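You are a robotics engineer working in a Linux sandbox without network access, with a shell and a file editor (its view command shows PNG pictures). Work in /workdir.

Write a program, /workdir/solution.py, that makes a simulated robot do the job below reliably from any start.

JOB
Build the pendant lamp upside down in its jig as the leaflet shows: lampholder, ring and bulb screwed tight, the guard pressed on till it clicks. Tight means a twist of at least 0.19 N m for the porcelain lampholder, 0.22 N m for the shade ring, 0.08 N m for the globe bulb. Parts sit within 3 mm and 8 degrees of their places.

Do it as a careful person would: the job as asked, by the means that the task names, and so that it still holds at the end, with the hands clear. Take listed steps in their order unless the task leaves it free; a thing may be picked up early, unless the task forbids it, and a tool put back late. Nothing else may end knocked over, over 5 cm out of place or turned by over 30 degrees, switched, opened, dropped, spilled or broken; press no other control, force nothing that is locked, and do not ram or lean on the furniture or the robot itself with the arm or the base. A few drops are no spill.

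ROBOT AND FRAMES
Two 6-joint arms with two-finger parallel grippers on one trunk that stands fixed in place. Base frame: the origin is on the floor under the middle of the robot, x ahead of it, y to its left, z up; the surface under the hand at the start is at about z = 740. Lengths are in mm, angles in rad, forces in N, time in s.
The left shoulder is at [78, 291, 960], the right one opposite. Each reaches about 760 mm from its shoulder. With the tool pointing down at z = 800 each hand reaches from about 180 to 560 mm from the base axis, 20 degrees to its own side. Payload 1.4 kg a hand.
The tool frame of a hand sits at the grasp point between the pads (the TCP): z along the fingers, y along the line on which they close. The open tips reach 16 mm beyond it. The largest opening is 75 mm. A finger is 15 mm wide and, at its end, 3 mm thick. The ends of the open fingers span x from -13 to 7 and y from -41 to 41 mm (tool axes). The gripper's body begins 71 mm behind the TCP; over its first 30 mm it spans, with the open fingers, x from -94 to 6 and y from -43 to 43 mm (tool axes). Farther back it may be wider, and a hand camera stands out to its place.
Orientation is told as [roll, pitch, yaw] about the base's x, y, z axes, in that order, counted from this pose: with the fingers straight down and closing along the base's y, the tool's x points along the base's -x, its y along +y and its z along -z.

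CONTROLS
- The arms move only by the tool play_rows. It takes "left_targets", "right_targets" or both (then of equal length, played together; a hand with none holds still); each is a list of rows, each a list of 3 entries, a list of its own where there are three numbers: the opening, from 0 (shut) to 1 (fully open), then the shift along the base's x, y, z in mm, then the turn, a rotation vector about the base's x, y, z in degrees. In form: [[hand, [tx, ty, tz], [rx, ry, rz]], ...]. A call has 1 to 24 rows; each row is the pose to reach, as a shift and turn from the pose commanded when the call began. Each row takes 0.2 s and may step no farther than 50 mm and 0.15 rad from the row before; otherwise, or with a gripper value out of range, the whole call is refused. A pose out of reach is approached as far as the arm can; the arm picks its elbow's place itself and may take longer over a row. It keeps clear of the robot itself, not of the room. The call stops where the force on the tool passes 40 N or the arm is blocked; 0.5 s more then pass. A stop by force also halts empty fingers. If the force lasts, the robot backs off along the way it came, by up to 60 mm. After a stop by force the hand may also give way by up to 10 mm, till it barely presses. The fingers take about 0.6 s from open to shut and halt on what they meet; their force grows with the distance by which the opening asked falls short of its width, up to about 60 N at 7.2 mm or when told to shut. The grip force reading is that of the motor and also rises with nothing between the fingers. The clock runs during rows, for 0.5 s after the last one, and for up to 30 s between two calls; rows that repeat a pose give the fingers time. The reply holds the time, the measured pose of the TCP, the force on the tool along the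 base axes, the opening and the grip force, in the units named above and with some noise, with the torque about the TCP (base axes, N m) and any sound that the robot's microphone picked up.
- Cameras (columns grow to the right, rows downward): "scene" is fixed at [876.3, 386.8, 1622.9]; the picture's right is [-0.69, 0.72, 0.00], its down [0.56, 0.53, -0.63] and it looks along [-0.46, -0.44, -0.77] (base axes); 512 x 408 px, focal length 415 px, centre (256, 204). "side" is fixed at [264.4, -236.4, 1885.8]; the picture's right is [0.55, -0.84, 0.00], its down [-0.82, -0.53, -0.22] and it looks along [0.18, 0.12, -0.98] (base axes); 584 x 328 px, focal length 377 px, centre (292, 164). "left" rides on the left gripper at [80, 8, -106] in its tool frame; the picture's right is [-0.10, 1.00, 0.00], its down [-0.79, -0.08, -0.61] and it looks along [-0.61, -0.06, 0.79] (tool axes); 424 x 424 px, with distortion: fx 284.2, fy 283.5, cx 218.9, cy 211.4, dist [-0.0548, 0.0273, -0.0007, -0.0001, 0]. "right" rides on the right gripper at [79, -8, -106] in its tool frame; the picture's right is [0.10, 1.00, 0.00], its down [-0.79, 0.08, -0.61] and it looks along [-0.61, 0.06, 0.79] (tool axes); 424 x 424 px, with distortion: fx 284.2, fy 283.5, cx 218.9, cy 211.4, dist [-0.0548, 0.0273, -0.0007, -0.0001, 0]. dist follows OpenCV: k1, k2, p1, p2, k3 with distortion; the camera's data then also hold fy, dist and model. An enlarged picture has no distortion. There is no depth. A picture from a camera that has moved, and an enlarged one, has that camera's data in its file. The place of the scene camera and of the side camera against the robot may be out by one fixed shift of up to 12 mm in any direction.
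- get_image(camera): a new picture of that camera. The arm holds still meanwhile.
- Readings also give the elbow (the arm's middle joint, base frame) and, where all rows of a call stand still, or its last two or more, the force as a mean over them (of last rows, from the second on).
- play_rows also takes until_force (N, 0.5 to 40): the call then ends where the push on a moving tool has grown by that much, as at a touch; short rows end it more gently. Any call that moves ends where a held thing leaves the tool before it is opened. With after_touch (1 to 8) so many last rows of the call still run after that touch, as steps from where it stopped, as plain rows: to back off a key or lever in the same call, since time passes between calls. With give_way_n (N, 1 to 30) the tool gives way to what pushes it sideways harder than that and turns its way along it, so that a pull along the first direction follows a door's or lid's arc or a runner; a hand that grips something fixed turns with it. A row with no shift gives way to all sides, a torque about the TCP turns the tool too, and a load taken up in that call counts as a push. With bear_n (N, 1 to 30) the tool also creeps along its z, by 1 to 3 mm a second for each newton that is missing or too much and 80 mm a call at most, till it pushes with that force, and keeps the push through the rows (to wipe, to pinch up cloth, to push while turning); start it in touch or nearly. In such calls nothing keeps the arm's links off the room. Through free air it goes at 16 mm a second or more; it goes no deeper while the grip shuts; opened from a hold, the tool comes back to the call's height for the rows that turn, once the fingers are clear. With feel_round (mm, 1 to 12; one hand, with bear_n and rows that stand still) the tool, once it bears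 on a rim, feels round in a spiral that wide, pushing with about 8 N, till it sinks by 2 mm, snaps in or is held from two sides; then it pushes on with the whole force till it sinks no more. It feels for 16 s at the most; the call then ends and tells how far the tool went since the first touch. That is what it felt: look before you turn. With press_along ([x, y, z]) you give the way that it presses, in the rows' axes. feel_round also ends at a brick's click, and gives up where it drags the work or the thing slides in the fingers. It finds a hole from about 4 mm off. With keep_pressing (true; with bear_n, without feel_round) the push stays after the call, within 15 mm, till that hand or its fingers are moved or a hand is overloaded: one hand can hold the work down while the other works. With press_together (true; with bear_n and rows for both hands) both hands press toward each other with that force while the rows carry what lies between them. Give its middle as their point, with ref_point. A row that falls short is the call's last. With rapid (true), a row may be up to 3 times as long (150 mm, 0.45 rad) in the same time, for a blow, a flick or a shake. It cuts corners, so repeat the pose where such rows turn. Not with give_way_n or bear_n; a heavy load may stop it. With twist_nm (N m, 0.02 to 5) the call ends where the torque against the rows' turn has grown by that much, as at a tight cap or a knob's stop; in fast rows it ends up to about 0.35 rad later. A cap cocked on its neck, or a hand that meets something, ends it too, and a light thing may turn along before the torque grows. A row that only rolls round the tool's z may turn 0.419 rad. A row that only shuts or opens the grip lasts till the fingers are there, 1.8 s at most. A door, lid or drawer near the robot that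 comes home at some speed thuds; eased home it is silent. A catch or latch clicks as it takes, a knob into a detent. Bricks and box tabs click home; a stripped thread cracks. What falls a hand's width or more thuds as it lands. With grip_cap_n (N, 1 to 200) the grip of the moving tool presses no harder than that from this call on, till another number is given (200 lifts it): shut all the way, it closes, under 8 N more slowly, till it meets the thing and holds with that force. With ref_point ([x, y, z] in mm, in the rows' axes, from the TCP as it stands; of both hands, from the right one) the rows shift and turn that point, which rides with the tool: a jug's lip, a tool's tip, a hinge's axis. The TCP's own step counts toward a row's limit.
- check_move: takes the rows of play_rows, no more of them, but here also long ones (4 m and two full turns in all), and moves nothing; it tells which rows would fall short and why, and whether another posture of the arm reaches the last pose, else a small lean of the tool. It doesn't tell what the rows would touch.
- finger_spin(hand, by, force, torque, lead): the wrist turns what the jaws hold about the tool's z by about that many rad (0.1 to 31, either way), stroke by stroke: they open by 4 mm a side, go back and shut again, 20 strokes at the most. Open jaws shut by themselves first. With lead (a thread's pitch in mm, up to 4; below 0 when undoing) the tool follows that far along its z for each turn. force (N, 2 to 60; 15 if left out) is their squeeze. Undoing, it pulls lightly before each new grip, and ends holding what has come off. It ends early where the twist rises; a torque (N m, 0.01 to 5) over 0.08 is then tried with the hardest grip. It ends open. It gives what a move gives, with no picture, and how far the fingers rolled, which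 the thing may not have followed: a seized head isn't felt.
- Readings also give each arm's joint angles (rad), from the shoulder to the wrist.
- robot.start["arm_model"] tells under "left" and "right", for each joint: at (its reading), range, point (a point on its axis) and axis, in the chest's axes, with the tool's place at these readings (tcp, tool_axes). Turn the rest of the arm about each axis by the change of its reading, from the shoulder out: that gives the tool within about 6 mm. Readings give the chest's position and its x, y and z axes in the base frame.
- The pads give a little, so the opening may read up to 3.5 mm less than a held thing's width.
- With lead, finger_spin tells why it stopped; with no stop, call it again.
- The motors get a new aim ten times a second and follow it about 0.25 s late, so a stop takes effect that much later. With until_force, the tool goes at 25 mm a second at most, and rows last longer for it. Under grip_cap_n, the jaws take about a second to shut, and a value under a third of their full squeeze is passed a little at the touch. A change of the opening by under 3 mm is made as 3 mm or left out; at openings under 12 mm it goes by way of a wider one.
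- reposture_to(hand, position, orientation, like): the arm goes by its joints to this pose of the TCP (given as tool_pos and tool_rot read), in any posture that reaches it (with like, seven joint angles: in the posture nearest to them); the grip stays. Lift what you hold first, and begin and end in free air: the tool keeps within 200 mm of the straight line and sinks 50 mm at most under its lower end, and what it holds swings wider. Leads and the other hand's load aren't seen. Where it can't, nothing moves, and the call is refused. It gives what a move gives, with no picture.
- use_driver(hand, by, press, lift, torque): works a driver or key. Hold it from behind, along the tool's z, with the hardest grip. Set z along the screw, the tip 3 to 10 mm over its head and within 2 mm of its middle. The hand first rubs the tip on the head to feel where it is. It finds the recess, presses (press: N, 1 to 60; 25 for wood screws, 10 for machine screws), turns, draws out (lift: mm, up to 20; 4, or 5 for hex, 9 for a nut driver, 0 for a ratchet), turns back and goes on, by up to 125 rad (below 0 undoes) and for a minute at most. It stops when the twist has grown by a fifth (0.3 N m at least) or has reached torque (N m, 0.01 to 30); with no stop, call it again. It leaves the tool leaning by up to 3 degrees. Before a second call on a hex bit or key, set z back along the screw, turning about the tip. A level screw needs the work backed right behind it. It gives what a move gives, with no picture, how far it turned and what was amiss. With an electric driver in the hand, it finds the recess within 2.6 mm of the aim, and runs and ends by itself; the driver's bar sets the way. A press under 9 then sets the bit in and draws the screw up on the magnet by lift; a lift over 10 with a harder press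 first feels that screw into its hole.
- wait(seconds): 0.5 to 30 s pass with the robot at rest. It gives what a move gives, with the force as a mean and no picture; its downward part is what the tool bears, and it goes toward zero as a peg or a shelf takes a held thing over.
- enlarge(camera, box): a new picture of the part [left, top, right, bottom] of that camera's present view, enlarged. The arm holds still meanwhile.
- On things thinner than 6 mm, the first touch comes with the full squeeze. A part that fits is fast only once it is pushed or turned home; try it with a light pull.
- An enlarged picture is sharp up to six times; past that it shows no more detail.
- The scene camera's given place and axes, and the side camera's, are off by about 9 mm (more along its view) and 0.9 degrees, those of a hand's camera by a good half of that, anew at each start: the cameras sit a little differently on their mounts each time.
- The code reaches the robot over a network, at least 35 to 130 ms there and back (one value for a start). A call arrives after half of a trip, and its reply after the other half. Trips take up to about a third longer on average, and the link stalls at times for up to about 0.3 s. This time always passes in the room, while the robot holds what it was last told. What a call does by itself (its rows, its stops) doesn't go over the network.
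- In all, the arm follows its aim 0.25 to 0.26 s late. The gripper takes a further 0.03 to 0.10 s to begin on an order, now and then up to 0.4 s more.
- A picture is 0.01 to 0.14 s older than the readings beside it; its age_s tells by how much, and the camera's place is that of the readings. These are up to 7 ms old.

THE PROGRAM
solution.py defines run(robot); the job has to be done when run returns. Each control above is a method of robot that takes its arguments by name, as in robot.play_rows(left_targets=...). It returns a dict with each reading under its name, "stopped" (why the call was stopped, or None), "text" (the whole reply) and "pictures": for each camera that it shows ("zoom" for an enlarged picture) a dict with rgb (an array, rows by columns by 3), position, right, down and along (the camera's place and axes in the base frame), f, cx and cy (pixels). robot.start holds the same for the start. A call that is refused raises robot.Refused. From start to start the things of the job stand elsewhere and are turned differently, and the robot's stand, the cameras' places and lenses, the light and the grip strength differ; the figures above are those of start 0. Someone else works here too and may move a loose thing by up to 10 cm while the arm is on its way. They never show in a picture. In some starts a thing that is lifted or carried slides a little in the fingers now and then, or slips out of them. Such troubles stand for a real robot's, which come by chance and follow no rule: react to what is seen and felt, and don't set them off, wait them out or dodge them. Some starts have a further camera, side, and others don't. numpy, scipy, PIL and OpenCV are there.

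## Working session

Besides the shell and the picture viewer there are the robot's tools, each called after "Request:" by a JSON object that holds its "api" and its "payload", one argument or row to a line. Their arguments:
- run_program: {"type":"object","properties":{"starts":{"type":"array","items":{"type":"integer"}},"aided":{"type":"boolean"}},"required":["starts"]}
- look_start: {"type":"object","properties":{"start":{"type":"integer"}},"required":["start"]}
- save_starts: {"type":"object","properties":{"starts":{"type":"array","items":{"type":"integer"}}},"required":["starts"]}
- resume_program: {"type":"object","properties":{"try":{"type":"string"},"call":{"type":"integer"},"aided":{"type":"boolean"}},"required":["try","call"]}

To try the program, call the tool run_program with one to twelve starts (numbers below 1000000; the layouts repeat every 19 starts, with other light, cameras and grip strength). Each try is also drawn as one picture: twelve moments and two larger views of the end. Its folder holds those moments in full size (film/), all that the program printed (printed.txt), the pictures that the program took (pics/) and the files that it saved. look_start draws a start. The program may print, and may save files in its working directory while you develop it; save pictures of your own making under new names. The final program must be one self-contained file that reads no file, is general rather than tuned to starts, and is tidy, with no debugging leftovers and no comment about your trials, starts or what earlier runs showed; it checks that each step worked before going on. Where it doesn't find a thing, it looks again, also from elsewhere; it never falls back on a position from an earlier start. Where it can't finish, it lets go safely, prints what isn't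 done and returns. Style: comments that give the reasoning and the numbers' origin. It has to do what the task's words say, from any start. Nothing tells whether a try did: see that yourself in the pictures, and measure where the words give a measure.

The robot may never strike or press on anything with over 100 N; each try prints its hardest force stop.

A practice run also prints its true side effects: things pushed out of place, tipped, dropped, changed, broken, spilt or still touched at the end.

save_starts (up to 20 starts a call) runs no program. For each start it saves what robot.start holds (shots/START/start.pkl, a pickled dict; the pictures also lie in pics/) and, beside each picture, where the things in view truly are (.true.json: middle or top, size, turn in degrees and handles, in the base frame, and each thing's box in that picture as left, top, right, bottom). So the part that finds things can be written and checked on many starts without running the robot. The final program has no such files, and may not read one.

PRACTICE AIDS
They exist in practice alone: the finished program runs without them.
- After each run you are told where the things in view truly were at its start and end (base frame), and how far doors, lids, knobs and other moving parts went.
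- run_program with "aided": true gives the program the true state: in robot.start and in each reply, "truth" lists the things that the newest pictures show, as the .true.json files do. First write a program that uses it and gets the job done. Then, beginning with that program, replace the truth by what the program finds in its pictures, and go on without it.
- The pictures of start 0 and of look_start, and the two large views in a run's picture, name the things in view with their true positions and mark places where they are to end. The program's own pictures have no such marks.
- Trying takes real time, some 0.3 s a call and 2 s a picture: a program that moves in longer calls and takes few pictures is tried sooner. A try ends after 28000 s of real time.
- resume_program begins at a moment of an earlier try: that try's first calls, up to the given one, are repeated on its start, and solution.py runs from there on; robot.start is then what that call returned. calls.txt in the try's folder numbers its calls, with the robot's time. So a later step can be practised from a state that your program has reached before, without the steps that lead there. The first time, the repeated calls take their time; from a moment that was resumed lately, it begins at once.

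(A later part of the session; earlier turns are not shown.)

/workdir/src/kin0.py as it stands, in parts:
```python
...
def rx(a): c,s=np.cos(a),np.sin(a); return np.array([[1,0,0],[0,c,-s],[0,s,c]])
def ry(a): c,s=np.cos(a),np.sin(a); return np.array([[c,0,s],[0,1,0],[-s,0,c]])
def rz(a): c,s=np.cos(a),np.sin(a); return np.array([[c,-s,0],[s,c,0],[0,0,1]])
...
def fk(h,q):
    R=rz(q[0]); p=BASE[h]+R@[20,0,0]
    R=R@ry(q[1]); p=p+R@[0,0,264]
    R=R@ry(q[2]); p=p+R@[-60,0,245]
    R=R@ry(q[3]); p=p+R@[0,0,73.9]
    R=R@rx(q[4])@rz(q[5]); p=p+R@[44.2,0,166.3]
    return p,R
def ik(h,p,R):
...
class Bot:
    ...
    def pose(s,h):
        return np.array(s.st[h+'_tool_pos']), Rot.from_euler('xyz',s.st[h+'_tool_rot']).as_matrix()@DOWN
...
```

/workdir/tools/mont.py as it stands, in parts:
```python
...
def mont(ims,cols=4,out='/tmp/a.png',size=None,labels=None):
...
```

```bash
cd /workdir; cat > /tmp/an6.py <<'EOF'
exec(open('src/kin0.py').read())
import sys; sys.path.insert(0,'tools'); from mont import mont
L=pickle.load(open('runs/006_start3/log.pkl','rb'))
b=Bot.__new__(Bot)
mont([p['rgb'][...,::-1] for st,p in L if p['tag']!='free']+[L[i][1]['rgb'][...,::-1] for i in (30,120)],4,size=(380,380))
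def grav(h,q):
    def U(q):
        R=ry(q[1]); e=R@[0,0,264]; R=R@ry(q[2]); w=e+R@[-60,0,245]; R=R@ry(q[3]); j=w+R@[0,0,73.9]; R=R@rx(q[4])@rz(q[5]); t=j+R@[5,0,60]
        return 9.81e-3*(1.2*e[2]+1.0*w[2]+0.4*j[2]+0.9*t[2])
    return -np.array([(U(q+1e-4*np.eye(6)[i])-U(q))/1e-4 for i in range(6)])
for h,name in (('right','shade ring'),('left','porcelain lampholder')):
    Q=[];X=[];TL=[]
    for st,p in L:
        if p['cam']==h and p['tag']=='free':
            t=[t for t in st['truth'] if t['name']==name]
            if not t: continue
            b.st=st; Q.append(ik(h,*b.pose(h))); X.append(t[0]['centre']); TL.append(t[0]['tilt'])
    Q=np.array(Q);X=np.array(X); G=np.array([grav(h,q) for q in Q]); print(h,len(Q))
    dQ=np.sign(np.diff(Q,axis=0,prepend=Q[:1]))
    for mode in ('','B','g','s','h','Bg','Bs','Bgs','Bgsh','Bgc'):
        def res(x):
            o=[]
            for q,xx,g,d in zip(Q,X,G,dQ):
                P,R=fk(h,q+np.radians(x[:6]+x[9:15]*g+x[15:21]*(q-Q.mean(0))+x[24:30]*d+x[30:36]*(q-Q.mean(0))**2))
                o.append(P+R@x[6:9]+x[21:24]-xx)
            sg=np.r_[[5]*6,[20]*3,[2 if 'g' in mode else 1e-5]*6,[5 if 's' in mode or 'c' in mode else 1e-5]*6,[10 if 'B' in mode else 1e-5]*3,[1 if 'h' in mode else 1e-5]*6,[3 if 'c' in mode else 1e-5]*6]
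            return np.r_[np.ravel(o)*2,x/sg]
        f=least_squares(res,np.zeros(36)); x=f.x
        print(mode.ljust(5),'rms',(f.fun[:-36].reshape(-1,3)/2).std(0),'off',x[:6],x[6:9],*[k+str(x[a:e]) for k,a,e in (('g',9,15),('s',15,21),('B',21,24),('h',24,30),('c',30,36)) if np.abs(x[a:e]).max()>1e-3])
EOF
python3 /tmp/an6.py
```

```text
right 60
      rms [1.46 4.71 2.76] off [ 1.63  1.84 -1.57  2.07  3.45  0.21] [8.59 4.35 9.8 ]
B     rms [0.63 0.79 1.56] off [ 0.96  0.71 -0.49  3.88  2.91  0.22] [8.   4.48 6.66] B[13.92 -1.12 -4.65]
g     rms [1.12 4.8  1.99] off [ 1.45  2.69 -6.74  1.79  2.97  0.22] [8.1  4.59 8.45] g[-0.   -0.08  0.94 -0.66 -2.97 -0.66]
s     rms [1.49 1.85 2.33] off [ 1.12  3.57 -2.67  2.3   2.8   0.23] [8.46 4.65 2.99] s[-1.69 -0.67  0.75  0.59  1.9  -0.69]
h     rms [1.63 4.   2.53] off [ 1.48  2.12 -1.98  2.36  3.27  0.24] [8.73 4.75 9.56] h[-0.38 -0.06  0.16 -0.11  0.   -0.35]
Bg    rms [0.56 0.78 1.46] off [ 0.97 -0.35  0.06  4.04  2.87  0.21] [7.95 4.54 6.02] g[-0.    0.06 -0.1   0.14 -1.12  0.84] B[14.25 -1.37 -8.46]
Bs    rms [0.61 0.76 1.44] off [ 0.98  0.02 -0.02  3.74  2.92  0.22] [8.1  4.56 5.65] s[ 0.16  0.35 -0.16  0.02  0.65 -0.13] B[15.19 -1.79 -7.82]
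Bgs   rms [0.57 0.74 1.42] off [ 1.   -0.31  1.97  2.94  2.91  0.22] [8.06 4.52 5.24] g[ 0.    0.05 -0.24  1.   -0.36  0.95] s[ 0.31 -0.07 -0.09  1.12  0.62 -0.01] B[16.22 -2.21 -4.68]
Bgsh  rms [0.52 0.56 1.42] off [ 1.   -0.32  1.98  2.96  2.88  0.22] [7.96 4.57 5.25] g[ 0.    0.05 -0.24  0.97 -1.36  0.54] s[ 0.42 -0.11 -0.12  1.05  0.35  0.08] B[16.21 -2.24 -4.64] h[-0.09  0.02  0.01  0.02 -0.1  -0.02]
Bgc   rms [0.51 0.7  1.41] off [ 1.02 -3.13  3.14  3.05  2.93  0.21] [8.08 4.39 5.2 ] g[-0.    0.33 -0.49  0.99  0.4   0.62] s[ 0.19 -2.42 -0.14  0.79  0.91  0.  ] B[15.35 -1.98 -5.71] c[-0.21  0.56  0.22 -0.32 -0.41  0.03]
left 60
      rms [1.25 2.99 1.49] off [ 0.27  1.12 -0.76  1.08  1.75  0.14] [ 7.44  3.07 20.65]
B     rms [0.48 0.82 0.89] off [ 0.57  0.05 -0.32  2.59  1.41  0.16] [ 7.16  3.24 19.19] B[ 9.04 -1.14 -5.84]
g     rms [0.91 3.06 0.97] off [ 0.24  2.09 -2.65  1.61  1.68  0.15] [ 7.55  3.05 21.78] g[ 0.   -0.08  0.23  0.33  0.28 -0.21]
s     rms [1.4  1.37 1.08] off [ 0.38  1.67 -1.82  2.3   1.96  0.14] [ 7.01  3.02 21.85] s[-1.18 -0.65  0.1  -0.67 -0.28  0.3 ]
h     rms [1.35 2.46 1.39] off [ 0.28  1.32 -0.97  1.23  1.77  0.14] [ 7.52  3.08 20.38] h[-0.26 -0.09  0.02  0.03  0.08 -0.22]
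Bg    rms [0.45 0.74 0.73] off [ 0.58 -0.96  0.58  2.8   1.48  0.16] [ 7.21  3.26 20.  ] g[ 0.    0.06 -0.16  0.47 -0.08 -0.61] B[ 9.61 -0.82 -7.82]
Bs    rms [0.47 0.75 0.74] off [ 0.58 -0.47 -0.53  3.09  1.46  0.16] [ 7.09  3.23 20.08] s[-0.06  0.48  0.01 -0.39  0.01  0.16] B[ 9.2  -1.03 -8.78]
Bgs   rms [0.44 0.72 0.71] off [0.58 0.79 0.74 1.8  1.54 0.16] [ 6.88  3.24 20.66] g[ 0.   -0.09 -0.07  1.2  -1.46 -0.23] s[ 0.04  0.97  0.08  0.96 -0.88  0.32] B[ 9.91 -0.71 -1.89]
Bgsh  rms [0.43 0.51 0.7 ] off [0.61 1.11 0.83 1.62 1.58 0.16] [ 6.79  3.27 21.17] g[ 0.   -0.12 -0.06  1.36 -2.22  0.21] s[ 0.22  1.18  0.12  1.13 -1.34  0.37] B[10.13 -0.78 -0.46] h[-0.09 -0.   -0.02 -0.01  0.01  0.06]
Bgc   rms [0.43 0.7  0.71] off [0.58 0.29 0.44 1.75 1.62 0.15] [ 6.98  3.22 21.35] g[ 0.   -0.05 -0.01  1.11 -1.08 -0.17] s[ 0.03  0.68  0.07  0.78 -0.84  0.2 ] B[ 9.77 -0.66 -1.62] c[ 0.05 -0.15  0.18 -0.   -0.73  0.05]
```

View /tmp/a.png

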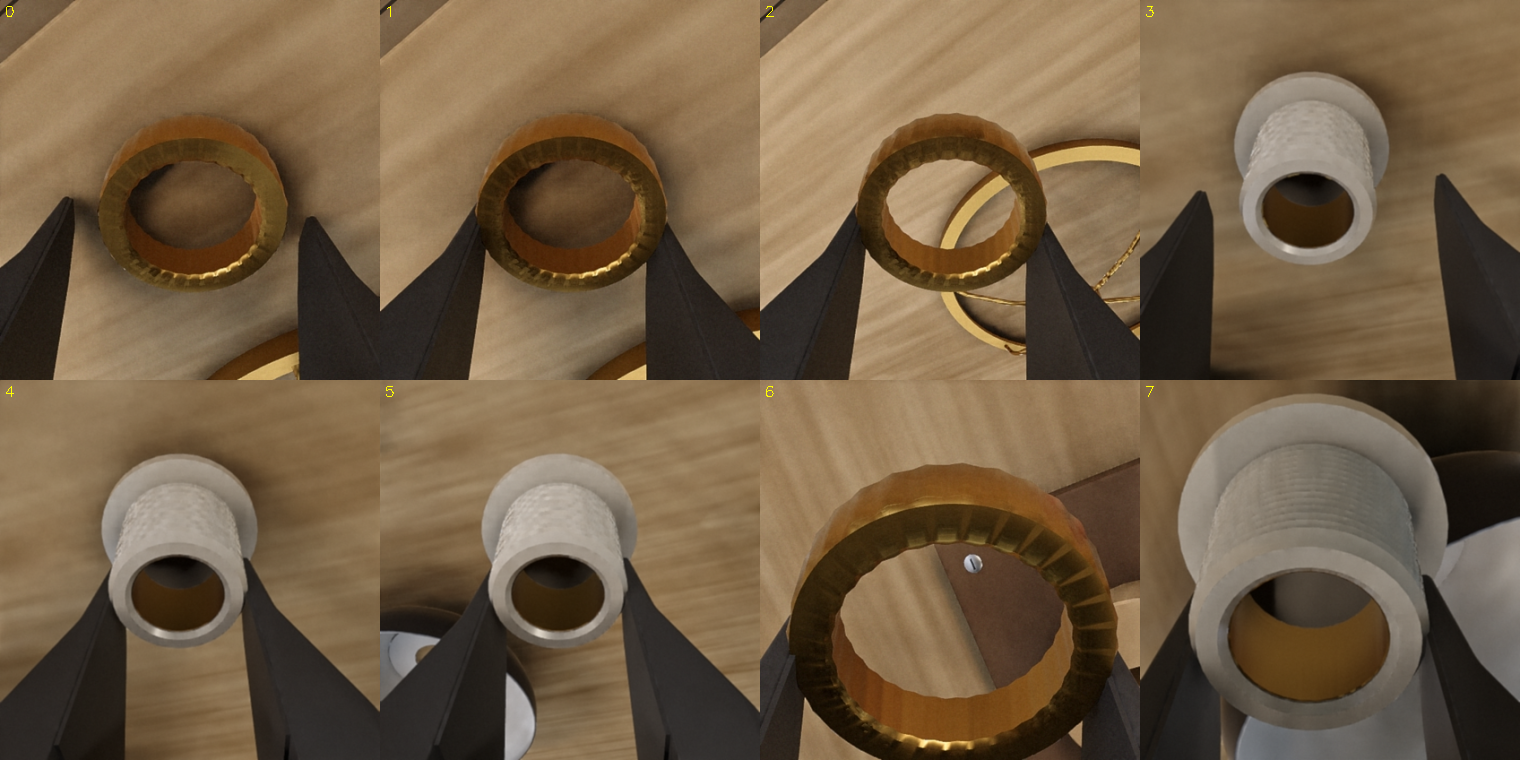

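```bash
cd /workdir
cat >> /tmp/an6.py <<'EOF'
    mode='Bh'; f=least_squares(res,np.zeros(36)); E=f.fun[:-36].reshape(-1,3)/2
    print(E[:,2].round(1))
    for j in range(6):
        o=np.argsort(Q[:,j]); print(j,[f'{Q[c,j].mean():.2f}:{E[c,2].mean():.1f}' for c in np.array_split(o,8)])
EOF
python3 /tmp/an6.py | grep -v rms
```

```text
right 60
[-2.9  0.4 -0.  -1.6  1.9  0.3  0.5 -0.2 -0.1 -0.1 -1.  -0.1 -0.4  2.7 -2.6 -1.1 -2.1  1.7  0.5 -0.4  0.9 -1.   1.   0.1  0.2  0.1  0.3 -0.6 -2.2  2.5  0.2  1.5  1.   0.7 -2.2 -2.8  3.5  1.6 -2.9
  1.8 -1.3  2.2  2.3  1.5 -0.5 -1.3 -1.   0.3 -1.9  0.1 -1.1  1.8 -1.3  3.   2.  -0.1 -0.8  0.4 -1.9 -1.4]
0 ['-0.83:2.1', '-0.72:1.1', '-0.56:0.6', '-0.36:0.5', '-0.16:-0.5', '0.00:-1.3', '0.17:-1.9', '0.34:-1.2']
1 ['-0.02:0.5', '0.10:0.4', '0.26:-1.4', '0.39:0.4', '0.58:-0.3', '0.69:0.1', '0.85:-0.3', '1.01:0.6']
2 ['0.74:0.2', '1.05:0.1', '1.35:-0.6', '1.55:0.8', '1.71:-0.9', '1.89:0.2', '2.00:0.0', '2.12:0.1']
3 ['0.36:-1.0', '0.66:0.1', '0.78:0.6', '0.86:-0.0', '1.01:0.4', '1.14:-0.3', '1.27:0.9', '1.40:-0.6']
4 ['-0.32:-0.1', '-0.20:0.2', '-0.04:0.2', '0.13:-0.2', '0.21:0.6', '0.30:0.2', '0.38:-0.6', '0.46:-0.4']
5 ['-1.62:0.6', '-1.28:0.1', '-0.90:-0.3', '-0.56:0.4', '-0.04:0.4', '0.50:-1.0', '0.94:-0.6', '1.62:0.3']
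left 60
[ 0.3  0.4 -0.1  1.4 -0.4  1.3 -1.1  0.4 -0.7  0.7 -0.6 -0.7  2.7  2.3 -0.8 -0.4 -0.1  0.1 -0.8 -0.   0.1  0.1  1.4 -0.4  1.1 -0.   0.2 -0.3  0.1 -0.8 -0.3 -0.4 -1.  -1.1 -0.9  0.1  0.8 -0.2  0.3
 -0.1 -0.1  0.1  0.2  0.5 -0.8  0.7 -0.7  0.3  0.4 -0.6 -0.3 -0.6  0.6 -1.4 -0.3  2.  -1.2 -0.4 -0.2 -0.5]
0 ['-0.29:-0.1', '-0.07:-0.4', '0.11:-0.3', '0.29:-0.3', '0.38:-0.3', '0.45:-0.3', '0.61:0.3', '0.82:1.5']
1 ['-0.02:0.0', '0.15:-0.4', '0.22:-0.1', '0.32:-0.1', '0.45:0.6', '0.59:-0.4', '0.76:-0.2', '0.91:0.7']
2 ['0.84:0.5', '1.21:-0.3', '1.52:0.1', '1.68:-0.1', '1.81:-0.1', '1.94:0.3', '2.02:-0.5', '2.14:0.1']
3 ['0.37:-0.1', '0.57:-0.2', '0.73:-0.4', '0.86:-0.4', '0.97:0.6', '1.08:0.1', '1.25:0.4', '1.40:0.2']
4 ['-0.43:0.2', '-0.30:0.2', '-0.19:-0.5', '-0.11:0.2', '-0.03:0.2', '0.06:0.2', '0.32:-0.1', '0.43:-0.4']
5 ['-1.50:0.1', '-0.89:-0.5', '-0.50:0.4', '-0.26:-0.2', '-0.09:0.1', '0.22:-0.1', '0.59:-0.2', '1.32:0.4']
```

```bash
cd /workdir; ls; wc -l src/* tools/*
```

```text
pics
runs
shots
solution.py
src
start0
tools
   12 src/00_head.py
  221 src/10_geometry.py
  156 src/30_vision.py
   61 src/kin0.py
   16 tools/dev.py
   23 tools/geofit.py
   15 tools/mont.py
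  504 total
```

```bash
cd /workdir; cat src/00_head.py src/10_geometry.py
```

```text
"""Build the pendant lamp upside down in its jig."""
from collections import namedtuple
from itertools import product

import cv2
import numpy as np
from numpy.linalg import norm
from scipy import ndimage
from scipy.optimize import least_squares
from scipy.spatial.transform import Rotation

RAD = np.pi / 180

# ---------------------------------------------------------------------------
# Frames and the arm's kinematics
# ---------------------------------------------------------------------------

TABLE = 740.0                      # height of the table top, from the task sheet
UP = np.array([0.0, 0.0, 1.0])
DOWN = np.diag([-1.0, 1.0, -1.0])  # the tool's axes when its orientation reads zero


def rot_x(a):
    c, s = np.cos(a), np.sin(a)
    return np.array([[1, 0, 0], [0, c, -s], [0, s, c]])


def rot_y(a):
    c, s = np.cos(a), np.sin(a)
    return np.array([[c, 0, s], [0, 1, 0], [-s, 0, c]])


def rot_z(a):
    c, s = np.cos(a), np.sin(a)
    return np.array([[c, -s, 0], [s, c, 0], [0, 0, 1]])


def rot_of(vector):
    return cv2.Rodrigues(np.asarray(vector, float))[0]


def vector_of(rot):
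    return Rotation.from_matrix(rot).as_rotvec()


def unit(v):
    return v / (norm(v, axis=-1, keepdims=True) + 1e-12)


def swing(a, b):
    """The smallest rotation that takes direction a to direction b."""
    axis = np.cross(a, b)
    return rot_of(unit(axis) * np.arctan2(norm(axis), np.dot(a, b)))


def angle_between(a, b):
    """In degrees."""
    return np.degrees(np.arctan2(norm(np.cross(a, b)), np.dot(a, b)))


class Pose:
    """A frame: its origin p and its axes R (as columns) in the frame above."""

    def __init__(self, p=(0, 0, 0), R=np.eye(3)):
        self.p, self.R = np.array(p, float), np.array(R, float)

    def __mul__(self, other):
        return Pose(self.p + self.R @ other.p, self.R @ other.R)

    def inv(self):
        return Pose(-self.R.T @ self.p, self.R.T)

    def out(self, points):
        return np.asarray(points, float) @ self.R.T + self.p

    def into(self, points):
        return (np.asarray(points, float) - self.p) @ self.R

    def shifted(self, by):
        return Pose(self.p + by, self.R)

    def turned(self, rot, about):
        return Pose(about + rot @ (self.p - about), rot @ self.R)

    def toward(self, other, part):
        turn = rot_of(vector_of(other.R @ self.R.T) * part)
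        return Pose(self.p + (other.p - self.p) * part, turn @ self.R)

    @property
    def axis(self):
        return self.R[:, 2]


# Link lengths, read off robot.start["arm_model"]; both arms are alike. The TCP lies
# 44 mm beside the last joint's axis, on the camera's side.
SHOULDER, UPPER_ARM, WRIST = 20.0, 264.0, 73.9
FOREARM = np.array([-60.0, 0.0, 245.0])
HAND = np.array([44.2, 0.0, 166.3])
# The joints' ranges. The elbow is kept 12 degrees short of straight, where a
# millimetre of reach would take a wide swing of the joints.
LOW = np.array([-2.58, -1.535, 0.45, -1.535, -1.535, -2.059])
HIGH = np.array([2.58, 2.059, 3.0, 1.535, 1.535, 2.059])


def links(base, q):
    """The frames of the elbow, the wrist and the tool at joint angles q."""
    R = rot_z(q[0])
    p = base + R[:, 0] * SHOULDER
    R = R @ rot_y(q[1])
    elbow = Pose(p + R[:, 2] * UPPER_ARM, R @ rot_y(q[2]))
    wrist = Pose(elbow.out(FOREARM), elbow.R @ rot_y(q[3]))
    R = wrist.R @ rot_x(q[4]) @ rot_z(q[5])
    return elbow, wrist, Pose(wrist.p + wrist.axis * WRIST + R @ HAND, R)


def joints(base, tool):
    """The joint angles (elbow up) for a tool pose, or None if the arm is too short."""
    w = tool.p - tool.R @ HAND - base
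    pan = np.arctan2(w[1], w[0])
    m = rot_z(-pan) @ tool.R
    pitch = np.arctan2(m[0, 2], m[2, 2]) % (2 * np.pi)
    r = np.hypot(w[0], w[1]) - SHOULDER - WRIST * np.sin(pitch)
    z = w[2] - WRIST * np.cos(pitch)
    fore = norm(FOREARM)
    c = (r * r + z * z - UPPER_ARM ** 2 - fore ** 2) / (2 * UPPER_ARM * fore)
    if abs(c) > 1:
        return None
    bend = np.arccos(c)
    lift = np.arctan2(r, z) - np.arctan2(fore * np.sin(bend), UPPER_ARM + fore * c)
    elbow = bend + np.arctan2(-FOREARM[0], FOREARM[2])
    return np.array([pan, lift, elbow, pitch - lift - elbow,
                     np.arcsin(np.clip(-m[1, 2], -1, 1)), np.arctan2(m[1, 0], m[1, 1])])


# ---------------------------------------------------------------------------
# Solids: each gives its distance from points, and the edges that an eye would see
# ---------------------------------------------------------------------------

def polygon_edges(corners, step=3.0):
    """Points along a closed polygon, and the direction of the edge at each."""
    corners = np.asarray(corners, float)
    points, along = [], []
    for a, b in zip(corners, np.roll(corners, -1, 0)):
        n = max(2, int(norm(b - a) / step))
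        points.append(a + np.outer((np.arange(n) + 0.5) / n, b - a))
        along.append(np.tile(unit(b - a), (n, 1)))
    return np.vstack(points), np.vstack(along)


def circle(radius, z, n, start=0.0):
    a = start + np.arange(n) * 2 * np.pi / n
    return np.c_[radius * np.cos(a), radius * np.sin(a), np.full(n, float(z))]


class Turned:
    """A solid of revolution about z.

    The profile runs anticlockwise through (radius, height) corners. A corner with a
    third entry is a crease that shows in pictures even where it is no silhouette.
    """
    CELL, PAD = 0.5, 40.0

    def __init__(self, profile):
        self.corners = np.array([c[:2] for c in profile], float)
        self.crease = np.array([len(c) > 2 for c in profile])
        self.radius, self.height = self.corners.max(0)
        size = ((np.array([self.height + 2 * self.PAD, self.radius + self.PAD])) / self.CELL).astype(int)
        inside = np.zeros(size, np.uint8)
        cv2.fillPoly(inside, [np.round((self.corners + [0, self.PAD]) / self.CELL * 16).astype(np.int32)], 1, shift=4)
        depth = ndimage.distance_transform_edt(inside) - 1
        self.grid = self.CELL * np.where(inside, -depth, ndimage.distance_transform_edt(1 - inside))

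    def distance(self, points):
        cell = np.stack([points[..., 2] + self.PAD, np.hypot(points[..., 0], points[..., 1])], -1) / self.CELL
        near = np.clip(cell, 0, np.array(self.grid.shape) - 1)
        i = np.round(near).astype(int)
        return np.hypot(self.grid[i[..., 0], i[..., 1]], norm(cell - near, axis=-1) * self.CELL) * np.where(
            self.grid[i[..., 0], i[..., 1]] < 0, -1, 1)

    def edges(self, eye):
        a, step = self.corners, np.roll(self.corners, -1, 0) - self.corners
        normal = unit(np.c_[step[:, 1], -step[:, 0]])
        reach, bearing = np.hypot(eye[0], eye[1]), np.arctan2(eye[1], eye[0])
        # A face is turned to the eye where slope * cos(angle - bearing) + rest > 0.
        slope = normal[:, 0] * reach
        rest = normal[:, 1] * (eye[2] - a[:, 1]) - normal[:, 0] * a[:, 0]
        ring = circle(1.0, 0, 120, bearing)
        facing = slope[:, None] * np.cos(np.arange(120) * np.pi / 60) + rest[:, None] > 0
        before = np.roll(facing, 1, 0)
        convex = (np.roll(normal, 1, 0) * step).sum(1) < 0
        shows = ((facing != before) & convex[:, None]) | (facing & before & self.crease[:, None])
        i, j = np.nonzero(shows & (a[:, :1] > 1))
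        points, along = [ring[j] * a[i, :1] + UP * a[i, 1:]], [np.cross(UP, ring[j])]
        for k in np.nonzero((np.abs(rest) < np.abs(slope)) & (normal[:, 0] > 0))[0]:
            n = int(norm(step[k]) / 1.5) + 1
            rz = a[k] + np.outer((np.arange(n) + 0.5) / n, step[k])
            for side in (-1, 1):
                out = rot_z(bearing + side * np.arccos(-rest[k] / slope[k]))[:, 0]
                points.append(out * rz[:, :1] + UP * rz[:, 1:])
                along.append(np.tile(unit(out * step[k, 0] + UP * step[k, 1]), (n, 1)))
        return np.vstack(points), np.vstack(along)


class Box:
    """A box that stands on z = 0, about the z axis."""

    def __init__(self, length, width, height):
        self.half = np.array([length, width, height]) / 2
        self.radius, self.height = np.hypot(length, width) / 2, height

    def distance(self, points):
        d = np.abs(points - UP * self.half[2]) - self.half
        return norm(np.maximum(d, 0), axis=-1) + np.minimum(d.max(-1), 0)

    def edges(self, eye):
        foot = np.array([[-1, -1, 0], [1, -1, 0], [1, 1, 0], [-1, 1, 0]]) * self.half
        low, high = polygon_edges(foot), polygon_edges(foot + UP * self.height)
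        return np.vstack([low[0], high[0]]), np.vstack([low[1], high[1]])


class Group:
    """Several solids as one, with marks on them (outlines of holes and screw heads)."""

    def __init__(self, solids, marks=()):
        self.solids, self.marks = solids, [polygon_edges(m, 1.5) for m in marks]
        self.radius, self.height = max(s.radius for s in solids), max(s.height for s in solids)

    def distance(self, points):
        return np.min([s.distance(points) for s in self.solids], 0)

    def edges(self, eye):
        found = [s.edges(eye) for s in self.solids] + self.marks
        return np.vstack([f[0] for f in found]), np.vstack([f[1] for f in found])
```

```bash
cd /workdir; cat src/30_vision.py; cat src/kin0.py; cat tools/dev.py tools/mont.py
```

```text
# ---------------------------------------------------------------------------
# Pictures: fitting a solid's outline to the edges in them
# ---------------------------------------------------------------------------

class View:
    """An enlarged (so undistorted) picture, with the camera's pose and a mask of what
    the robot's own fingers leave free."""

    def __init__(self, picture, camera):
        self.rgb = picture["rgb"].astype(np.float32)
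        self.f = picture["f"]
        self.centre = np.array([picture["cx"], picture["cy"]]) - 0.5
        self.camera = camera
        self.free = np.zeros(self.rgb.shape[:2], np.uint8)
        self.free[3:-3, 3:-3] = 1
        # Colour steps count more than steps in brightness, which shadows make too.
        mix = np.array([[0.33, 0.33, 0.33], [1.2, -1.2, 0], [0, 1.2, -1.2]], np.float32)
        smooth = cv2.GaussianBlur(self.rgb, (0, 0), 0.9) @ mix.T
        level = cv2.GaussianBlur(smooth[..., 0], (0, 0), 8)[..., None] + 25
        self.slope_u = cv2.Sobel(smooth, cv2.CV_32F, 1, 0) / (8 * level)
        self.slope_v = cv2.Sobel(smooth, cv2.CV_32F, 0, 1) / (8 * level)

    def project(self, points):
        c = self.camera.into(points)
        return c[..., :2] / np.maximum(c[..., 2:], 1.0) * self.f + self.centre

    def scale_at(self, point):
        """Pixels per millimetre at a point."""
        return self.f / max(self.camera.into(point)[2], 1.0)

    def hide(self, points):
        """Mask the convex hull of points."""
        hull = cv2.convexHull(np.clip(self.project(points), -4000, 4000).astype(np.int32))
        cv2.fillConvexPoly(self.free, hull, 0)

    def is_free(self, uv):
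        return sample(self.free, uv, cv2.INTER_NEAREST) > 0

    def edge_strength(self, uv, normal):
        """How sharply the colour steps along the normals, less its step across them."""
        du, dv = sample(self.slope_u, uv), sample(self.slope_v, uv)
        nu, nv = normal[..., :1], normal[..., 1:]
        return np.maximum(norm(du * nu + dv * nv, axis=-1) - norm(du * nv - dv * nu, axis=-1), 0)


def sample(image, uv, mode=cv2.INTER_LINEAR):
    """The image's values at the pixels uv; zero outside it."""
    grid = np.asarray(uv, np.float32).reshape(len(uv), -1, 2)
    values = cv2.remap(image, grid[..., 0], grid[..., 1], mode)
    return values.reshape(np.shape(uv)[:-1] + image.shape[2:])


def outline(view, solid, pose, others=()):
    """The solid's edge points that the view can show, about one in every four pixels,
    with their normals in the picture. others are (solid, pose) pairs that may hide it."""
    points, along = solid.edges(pose.into(view.camera.p))
    points, along = pose.out(points), along @ pose.R.T
    uv = view.project(points)
    keep = np.unique(np.floor(uv / 4) @ [1, 4096], return_index=True)[1]
    points, along = points[keep], along[keep]
    steps = np.r_[1.5:30:1.5, 30:200:2.5]
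    rays = points[:, None] + unit(view.camera.p - points)[:, None] * steps[:, None]
    seen = solid.distance(pose.into(rays)).min(1) > -0.3
    for other, place in others:
        seen &= other.distance(place.into(rays)).min(1) > 0.7
    plane = np.cross(along, points - view.camera.p) @ view.camera.R
    return points[seen], unit(plane[seen, :2])


# A colour step of 1.5 % of the brightness per pixel is about what wood grain and noise
# reach; a part's edge is several times stronger.
EDGE = 0.015


def best_shift(view, points, normals, within):
    """The shift (mm, across the view) that lays the outline on the most edges."""
    scale = view.scale_at(points.mean(0))
    reach = int(within * scale / 2) + 1
    bins = np.round(np.arctan2(normals[:, 1], normals[:, 0]) / np.pi * 8).astype(int) % 8
    uv = np.round(view.project(points) / 2).astype(int)
    size = np.array(view.free.shape[::-1]) // 2
    usable = np.all((uv > -reach) & (uv < size + reach), 1)
    votes = np.zeros((2 * reach + 1, 2 * reach + 1), np.float32)
    for b in set(bins):
        nu, nv = np.cos(b * np.pi / 8), np.sin(b * np.pi / 8)
        step = norm(view.slope_u * nu + view.slope_v * nv, axis=-1) - norm(view.slope_u * nv - view.slope_v * nu, axis=-1)
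        step = cv2.dilate(np.maximum(step, 0).astype(np.float32), np.ones((3, 3)))
        merit = np.where(view.free, step ** 2 / (step ** 2 + (1.5 * EDGE) ** 2), 0.2)[::2, ::2]
        merit = np.pad(cv2.GaussianBlur(merit, (0, 0), 0.7), 2 * reach, constant_values=0.2)
        for u, v in uv[usable & (bins == b)] + reach:
            votes += merit[v:v + 2 * reach + 1, u:u + 2 * reach + 1]
    v, u = np.unravel_index(votes.argmax(), votes.shape)
    return view.camera.R[:, :2] @ (np.array([u, v]) - reach) * 2 / scale


def match_edges(view, points, normals, spread):
    """For each outline point, the offset (pixels) of the likeliest edge along its
    normal, and that edge's strength (zero where the point is masked or finds none)."""
    reach = int(2.5 * spread) + 2
    offsets = np.arange(-reach, reach + 0.1, 0.5)
    uv = view.project(points)[:, None] + normals[:, None] * offsets[:, None]
    side = np.c_[-normals[:, 1], normals[:, 0]][:, None]
    strength = np.mean([view.edge_strength(uv + k * side, normals[:, None]) for k in (-1.5, 0, 1.5)], 0)
    strength = ndimage.gaussian_filter1d(strength, 1.0, axis=1)
    left, mid, right = strength[:, :-2], strength[:, 1:-1], strength[:, 2:]
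    peak = (mid >= left) & (mid > right) & view.is_free(uv)[:, 1:-1]
    merit = peak * mid / (mid + 3 * EDGE) * np.exp(-0.5 * (offsets[1:-1] / spread) ** 2)
    pick = np.arange(len(points)), merit.argmax(1)
    fraction = (left[pick] - right[pick]) / np.minimum(left[pick] - 2 * mid[pick] + right[pick], -1e-9) / 2
    return offsets[1:-1][pick[1]] + 0.5 * np.clip(fraction, -1, 1), mid[pick] * peak[pick]


Fit = namedtuple("Fit", "pose support count covariance")


def fit_pose(views, solid, pose, slack, search=0.0, others=()):
    """Move a solid from a guessed pose till its outline lies on the pictures' edges.

    slack: how far the guess may be off, as shifts along (mm) and turns about (degrees)
    the frame's x, y and z. search: first look for the outline within so many mm.
    The support of the result is the share of its outline that lies on an edge.
    """
    slack = np.array(slack, float) * [1, 1, 1, RAD, RAD, RAD] + 1e-6
    middle = UP * solid.height / 2
    if search:
        points, normals = outline(views[0], solid, pose, others)
        if len(points) >= 10:
            shift = best_shift(views[0], points, normals, search)
            # Slide along the line of sight to where the guess allows the solid best.
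            ray = unit(pose.out(middle) + shift - views[0].camera.p)
            shift -= ray * np.sum(ray * shift / slack[:3] ** 2) / np.sum(ray ** 2 / slack[:3] ** 2)
            pose = pose.shifted(shift)
    moved = np.zeros(6)
    for spread in (6, 5, 4, 3, 2.5, 2, 1.5, 1.5):
        normal_matrix, pull = np.diag(1 / slack ** 2), -moved / slack ** 2
        pivot, hits, count = pose.out(middle), 0, 0
        for view in views:
            points, normals = outline(view, solid, pose, others)
            free = view.is_free(view.project(points)) if len(points) else []
            points, normals = points[free], normals[free]
            if len(points) < 10:
                continue
            offset, strength = match_edges(view, points, normals, spread)
            c = view.camera.into(points)
            push = view.f / c[:, 2:] * np.c_[normals, -(normals * c[:, :2]).sum(1) / c[:, 2]] @ view.camera.R.T
            jacobian = np.c_[push, np.cross(points - pivot, push)]
            weight = strength ** 2 / (strength ** 2 + EDGE ** 2) / (1 + (2 * offset / spread) ** 2)
            normal_matrix += jacobian.T @ (jacobian * weight[:, None])
            pull += jacobian.T @ (weight * offset)
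            hits += np.sum((strength > EDGE) & (np.abs(offset) < 1.5))
            count += len(points)
        step = np.linalg.solve(normal_matrix, pull)
        moved += step
        pose = pose.turned(rot_of(step[3:]), pivot).shifted(step[:3])
    return Fit(pose, hits / max(count, 1), count, np.linalg.inv(normal_matrix))
import numpy as np, cv2, pickle
from scipy.spatial.transform import Rotation as Rot
from scipy.optimize import least_squares
np.set_printoptions(precision=2,suppress=True,linewidth=200)
DOWN=np.diag([-1.,1,-1])
BASE={'left':np.array([60.,300,960]),'right':np.array([60.,-300,960])}
def rx(a): c,s=np.cos(a),np.sin(a); return np.array([[1,0,0],[0,c,-s],[0,s,c]])
def ry(a): c,s=np.cos(a),np.sin(a); return np.array([[c,0,s],[0,1,0],[-s,0,c]])
def rz(a): c,s=np.cos(a),np.sin(a); return np.array([[c,-s,0],[s,c,0],[0,0,1]])
LO=np.array([-2.58,-1.535,0.035,-1.535,-1.535,-2.059]); HI=np.array([2.58,2.059,3.054,1.535,1.535,2.059])
def fk(h,q):
    R=rz(q[0]); p=BASE[h]+R@[20,0,0]
    R=R@ry(q[1]); p=p+R@[0,0,264]
    R=R@ry(q[2]); p=p+R@[-60,0,245]
    R=R@ry(q[3]); p=p+R@[0,0,73.9]
    R=R@rx(q[4])@rz(q[5]); p=p+R@[44.2,0,166.3]
    return p,R
def ik(h,p,R):
    w=p-R@[44.2,0,166.3]-BASE[h]
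    q0=np.arctan2(w[1],w[0]); M=rz(-q0)@R
    q4=np.arcsin(np.clip(-M[1,2],-1,1)); s=np.arctan2(M[0,2],M[2,2])%(2*np.pi); q5=np.arctan2(M[1,0],M[1,1])
    r=np.hypot(w[0],w[1])-20-73.9*np.sin(s); z=w[2]-73.9*np.cos(s)
    L2=np.hypot(60,245); c=(r*r+z*z-264**2-L2**2)/(2*264*L2)
    if abs(c)>1: return None
    e=np.arccos(c); q1=np.arctan2(r,z)-np.arctan2(L2*np.sin(e),264+L2*np.cos(e)); q2=e+np.arctan2(60,245)
    return np.array([q0,q1,q2,s-q1-q2,q4,q5])
def margin(h,p,R):
    q=ik(h,p,R)
    if q is None: return -1
    return min((q-LO).min(),(HI-q).min(),q[2]-0.45)
def eul(e): return Rot.from_euler('xyz',e,degrees=True).as_matrix()@DOWN
class Bot:
    def __init__(s,robot):
        s.r=robot; s.st=dict(robot.start); s.cmd={h:s.pose(h) for h in BASE}; s.g={h:1.0 for h in BASE}; s.log=[]
    def upd(s,r):
        s.st.update({k:v for k,v in r.items() if k!='pictures'}); return r
    def pose(s,h):
        return np.array(s.st[h+'_tool_pos']), Rot.from_euler('xyz',s.st[h+'_tool_rot']).as_matrix()@DOWN
    def go(s,h,p,R,g=None,hold=0,step=35,quiet=False,**kw):
        p=np.array(p,float); p0,Rc=s.cmd[h]
        if g is not None: s.g[h]=g
        rv=Rot.from_matrix(R@Rc.T).as_rotvec()
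        n=int(max(np.linalg.norm(p-p0)/step,np.linalg.norm(rv)/0.12))+1
        if n+hold>24:
            s.go(h,(p+p0)/2,Rot.from_rotvec(rv/2).as_matrix()@Rc,step=step,quiet=quiet,**kw); return s.go(h,p,R,hold=hold,step=step,quiet=quiet,**kw)
        rows=[[s.g[h],((p-p0)*(i+1)/n).tolist(),np.degrees(rv*(i+1)/n).tolist()] for i in range(n)]
        rows+= [rows[-1]]*hold
        r=s.upd(s.r.play_rows(**{h+'_targets':rows},**kw))
        s.cmd[h]=(p,R); pm,Rm=s.pose(h); e=Rot.from_matrix(Rm@R.T).as_rotvec(degrees=True)
        if not quiet: print('go',h,p,'err',pm-p,e,'F',s.st[h+'_contact_force'],s.st[h+'_moment'],'w',s.st[h+'_width'],s.st[h+'_finger_force'],r['stopped'],s.st['t'])
        if r['stopped'] or np.linalg.norm(pm-p)>6 or np.linalg.norm(e)>2: s.cmd[h]=(pm,Rm)
        return r
    def pic(s,h,box=None,tag=None):
        r=s.r.get_image(camera=h) if box is None else s.r.enlarge(camera=h,box=[float(b) for b in box])
        p=list(r['pictures'].values())[0]; p['cam']=h; p['tag']=tag; p['box']=box
        st=dict(s.st); st['truth']=r.get('truth')
        s.log.append((st,p)); return p
    def save(s): pickle.dump(s.log,open('log.pkl','wb'))
def proj(p,X):
    c=(np.array(X)-p['position'])@np.c_[p['right'],p['down'],p['along']]
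    return c[...,:2]/c[...,2:]*p['f']+[p['cx'],p['cy']]
import sys,pickle,time,glob
sys.path.insert(0,'/workdir/tools')
from mont import mont
for _f in sorted(glob.glob('/workdir/src/[0-8]*.py')): exec(compile(open(_f).read(),_f,'exec'))
np.set_printoptions(precision=2,suppress=True,linewidth=200)
def draw(view,solid,pose,others=(),im=None,col=(0,255,0),z=1):
    if im is None:
        im=np.clip(view.rgb[...,::-1]*1.25,0,255).astype(np.uint8).copy()
        im[view.free==0]=im[view.free==0]*0.7+np.array([60,0,0])
        im=cv2.resize(im,None,fx=z,fy=z,interpolation=cv2.INTER_CUBIC)
    if solid is None: return im
    P,N=outline(view,solid,pose,others)
    for u in (view.project(P)+0.5)*z-0.5:
        x,y=int(round(u[0])),int(round(u[1]))
        if 0<=x<im.shape[1] and 0<=y<im.shape[0]: im[y:y+2-(z==1),x:x+2-(z==1)]=col
    return im
import cv2,numpy as np
def mont(ims,cols=4,out='/tmp/a.png',size=None,labels=None):
    o=[]
    for i,im in enumerate(ims):
        im=np.ascontiguousarray(im)
        if im.ndim==2: im=np.dstack([im]*3)
        im=im.astype(np.uint8)
        if size: im=cv2.resize(im,size,interpolation=cv2.INTER_AREA)
        im=im.copy()
        cv2.putText(im,str(labels[i] if labels else i),(4,16),0,0.5,(0,255,255),1)
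        o.append(im)
    h=max(i.shape[0] for i in o); w=max(i.shape[1] for i in o)
    o=[cv2.copyMakeBorder(i,0,h-i.shape[0],0,w-i.shape[1],cv2.BORDER_CONSTANT) for i in o]
    while len(o)%cols: o.append(o[0]*0)
    cv2.imwrite(out,np.vstack([np.hstack(o[j:j+cols]) for j in range(0,len(o),cols)]))
```

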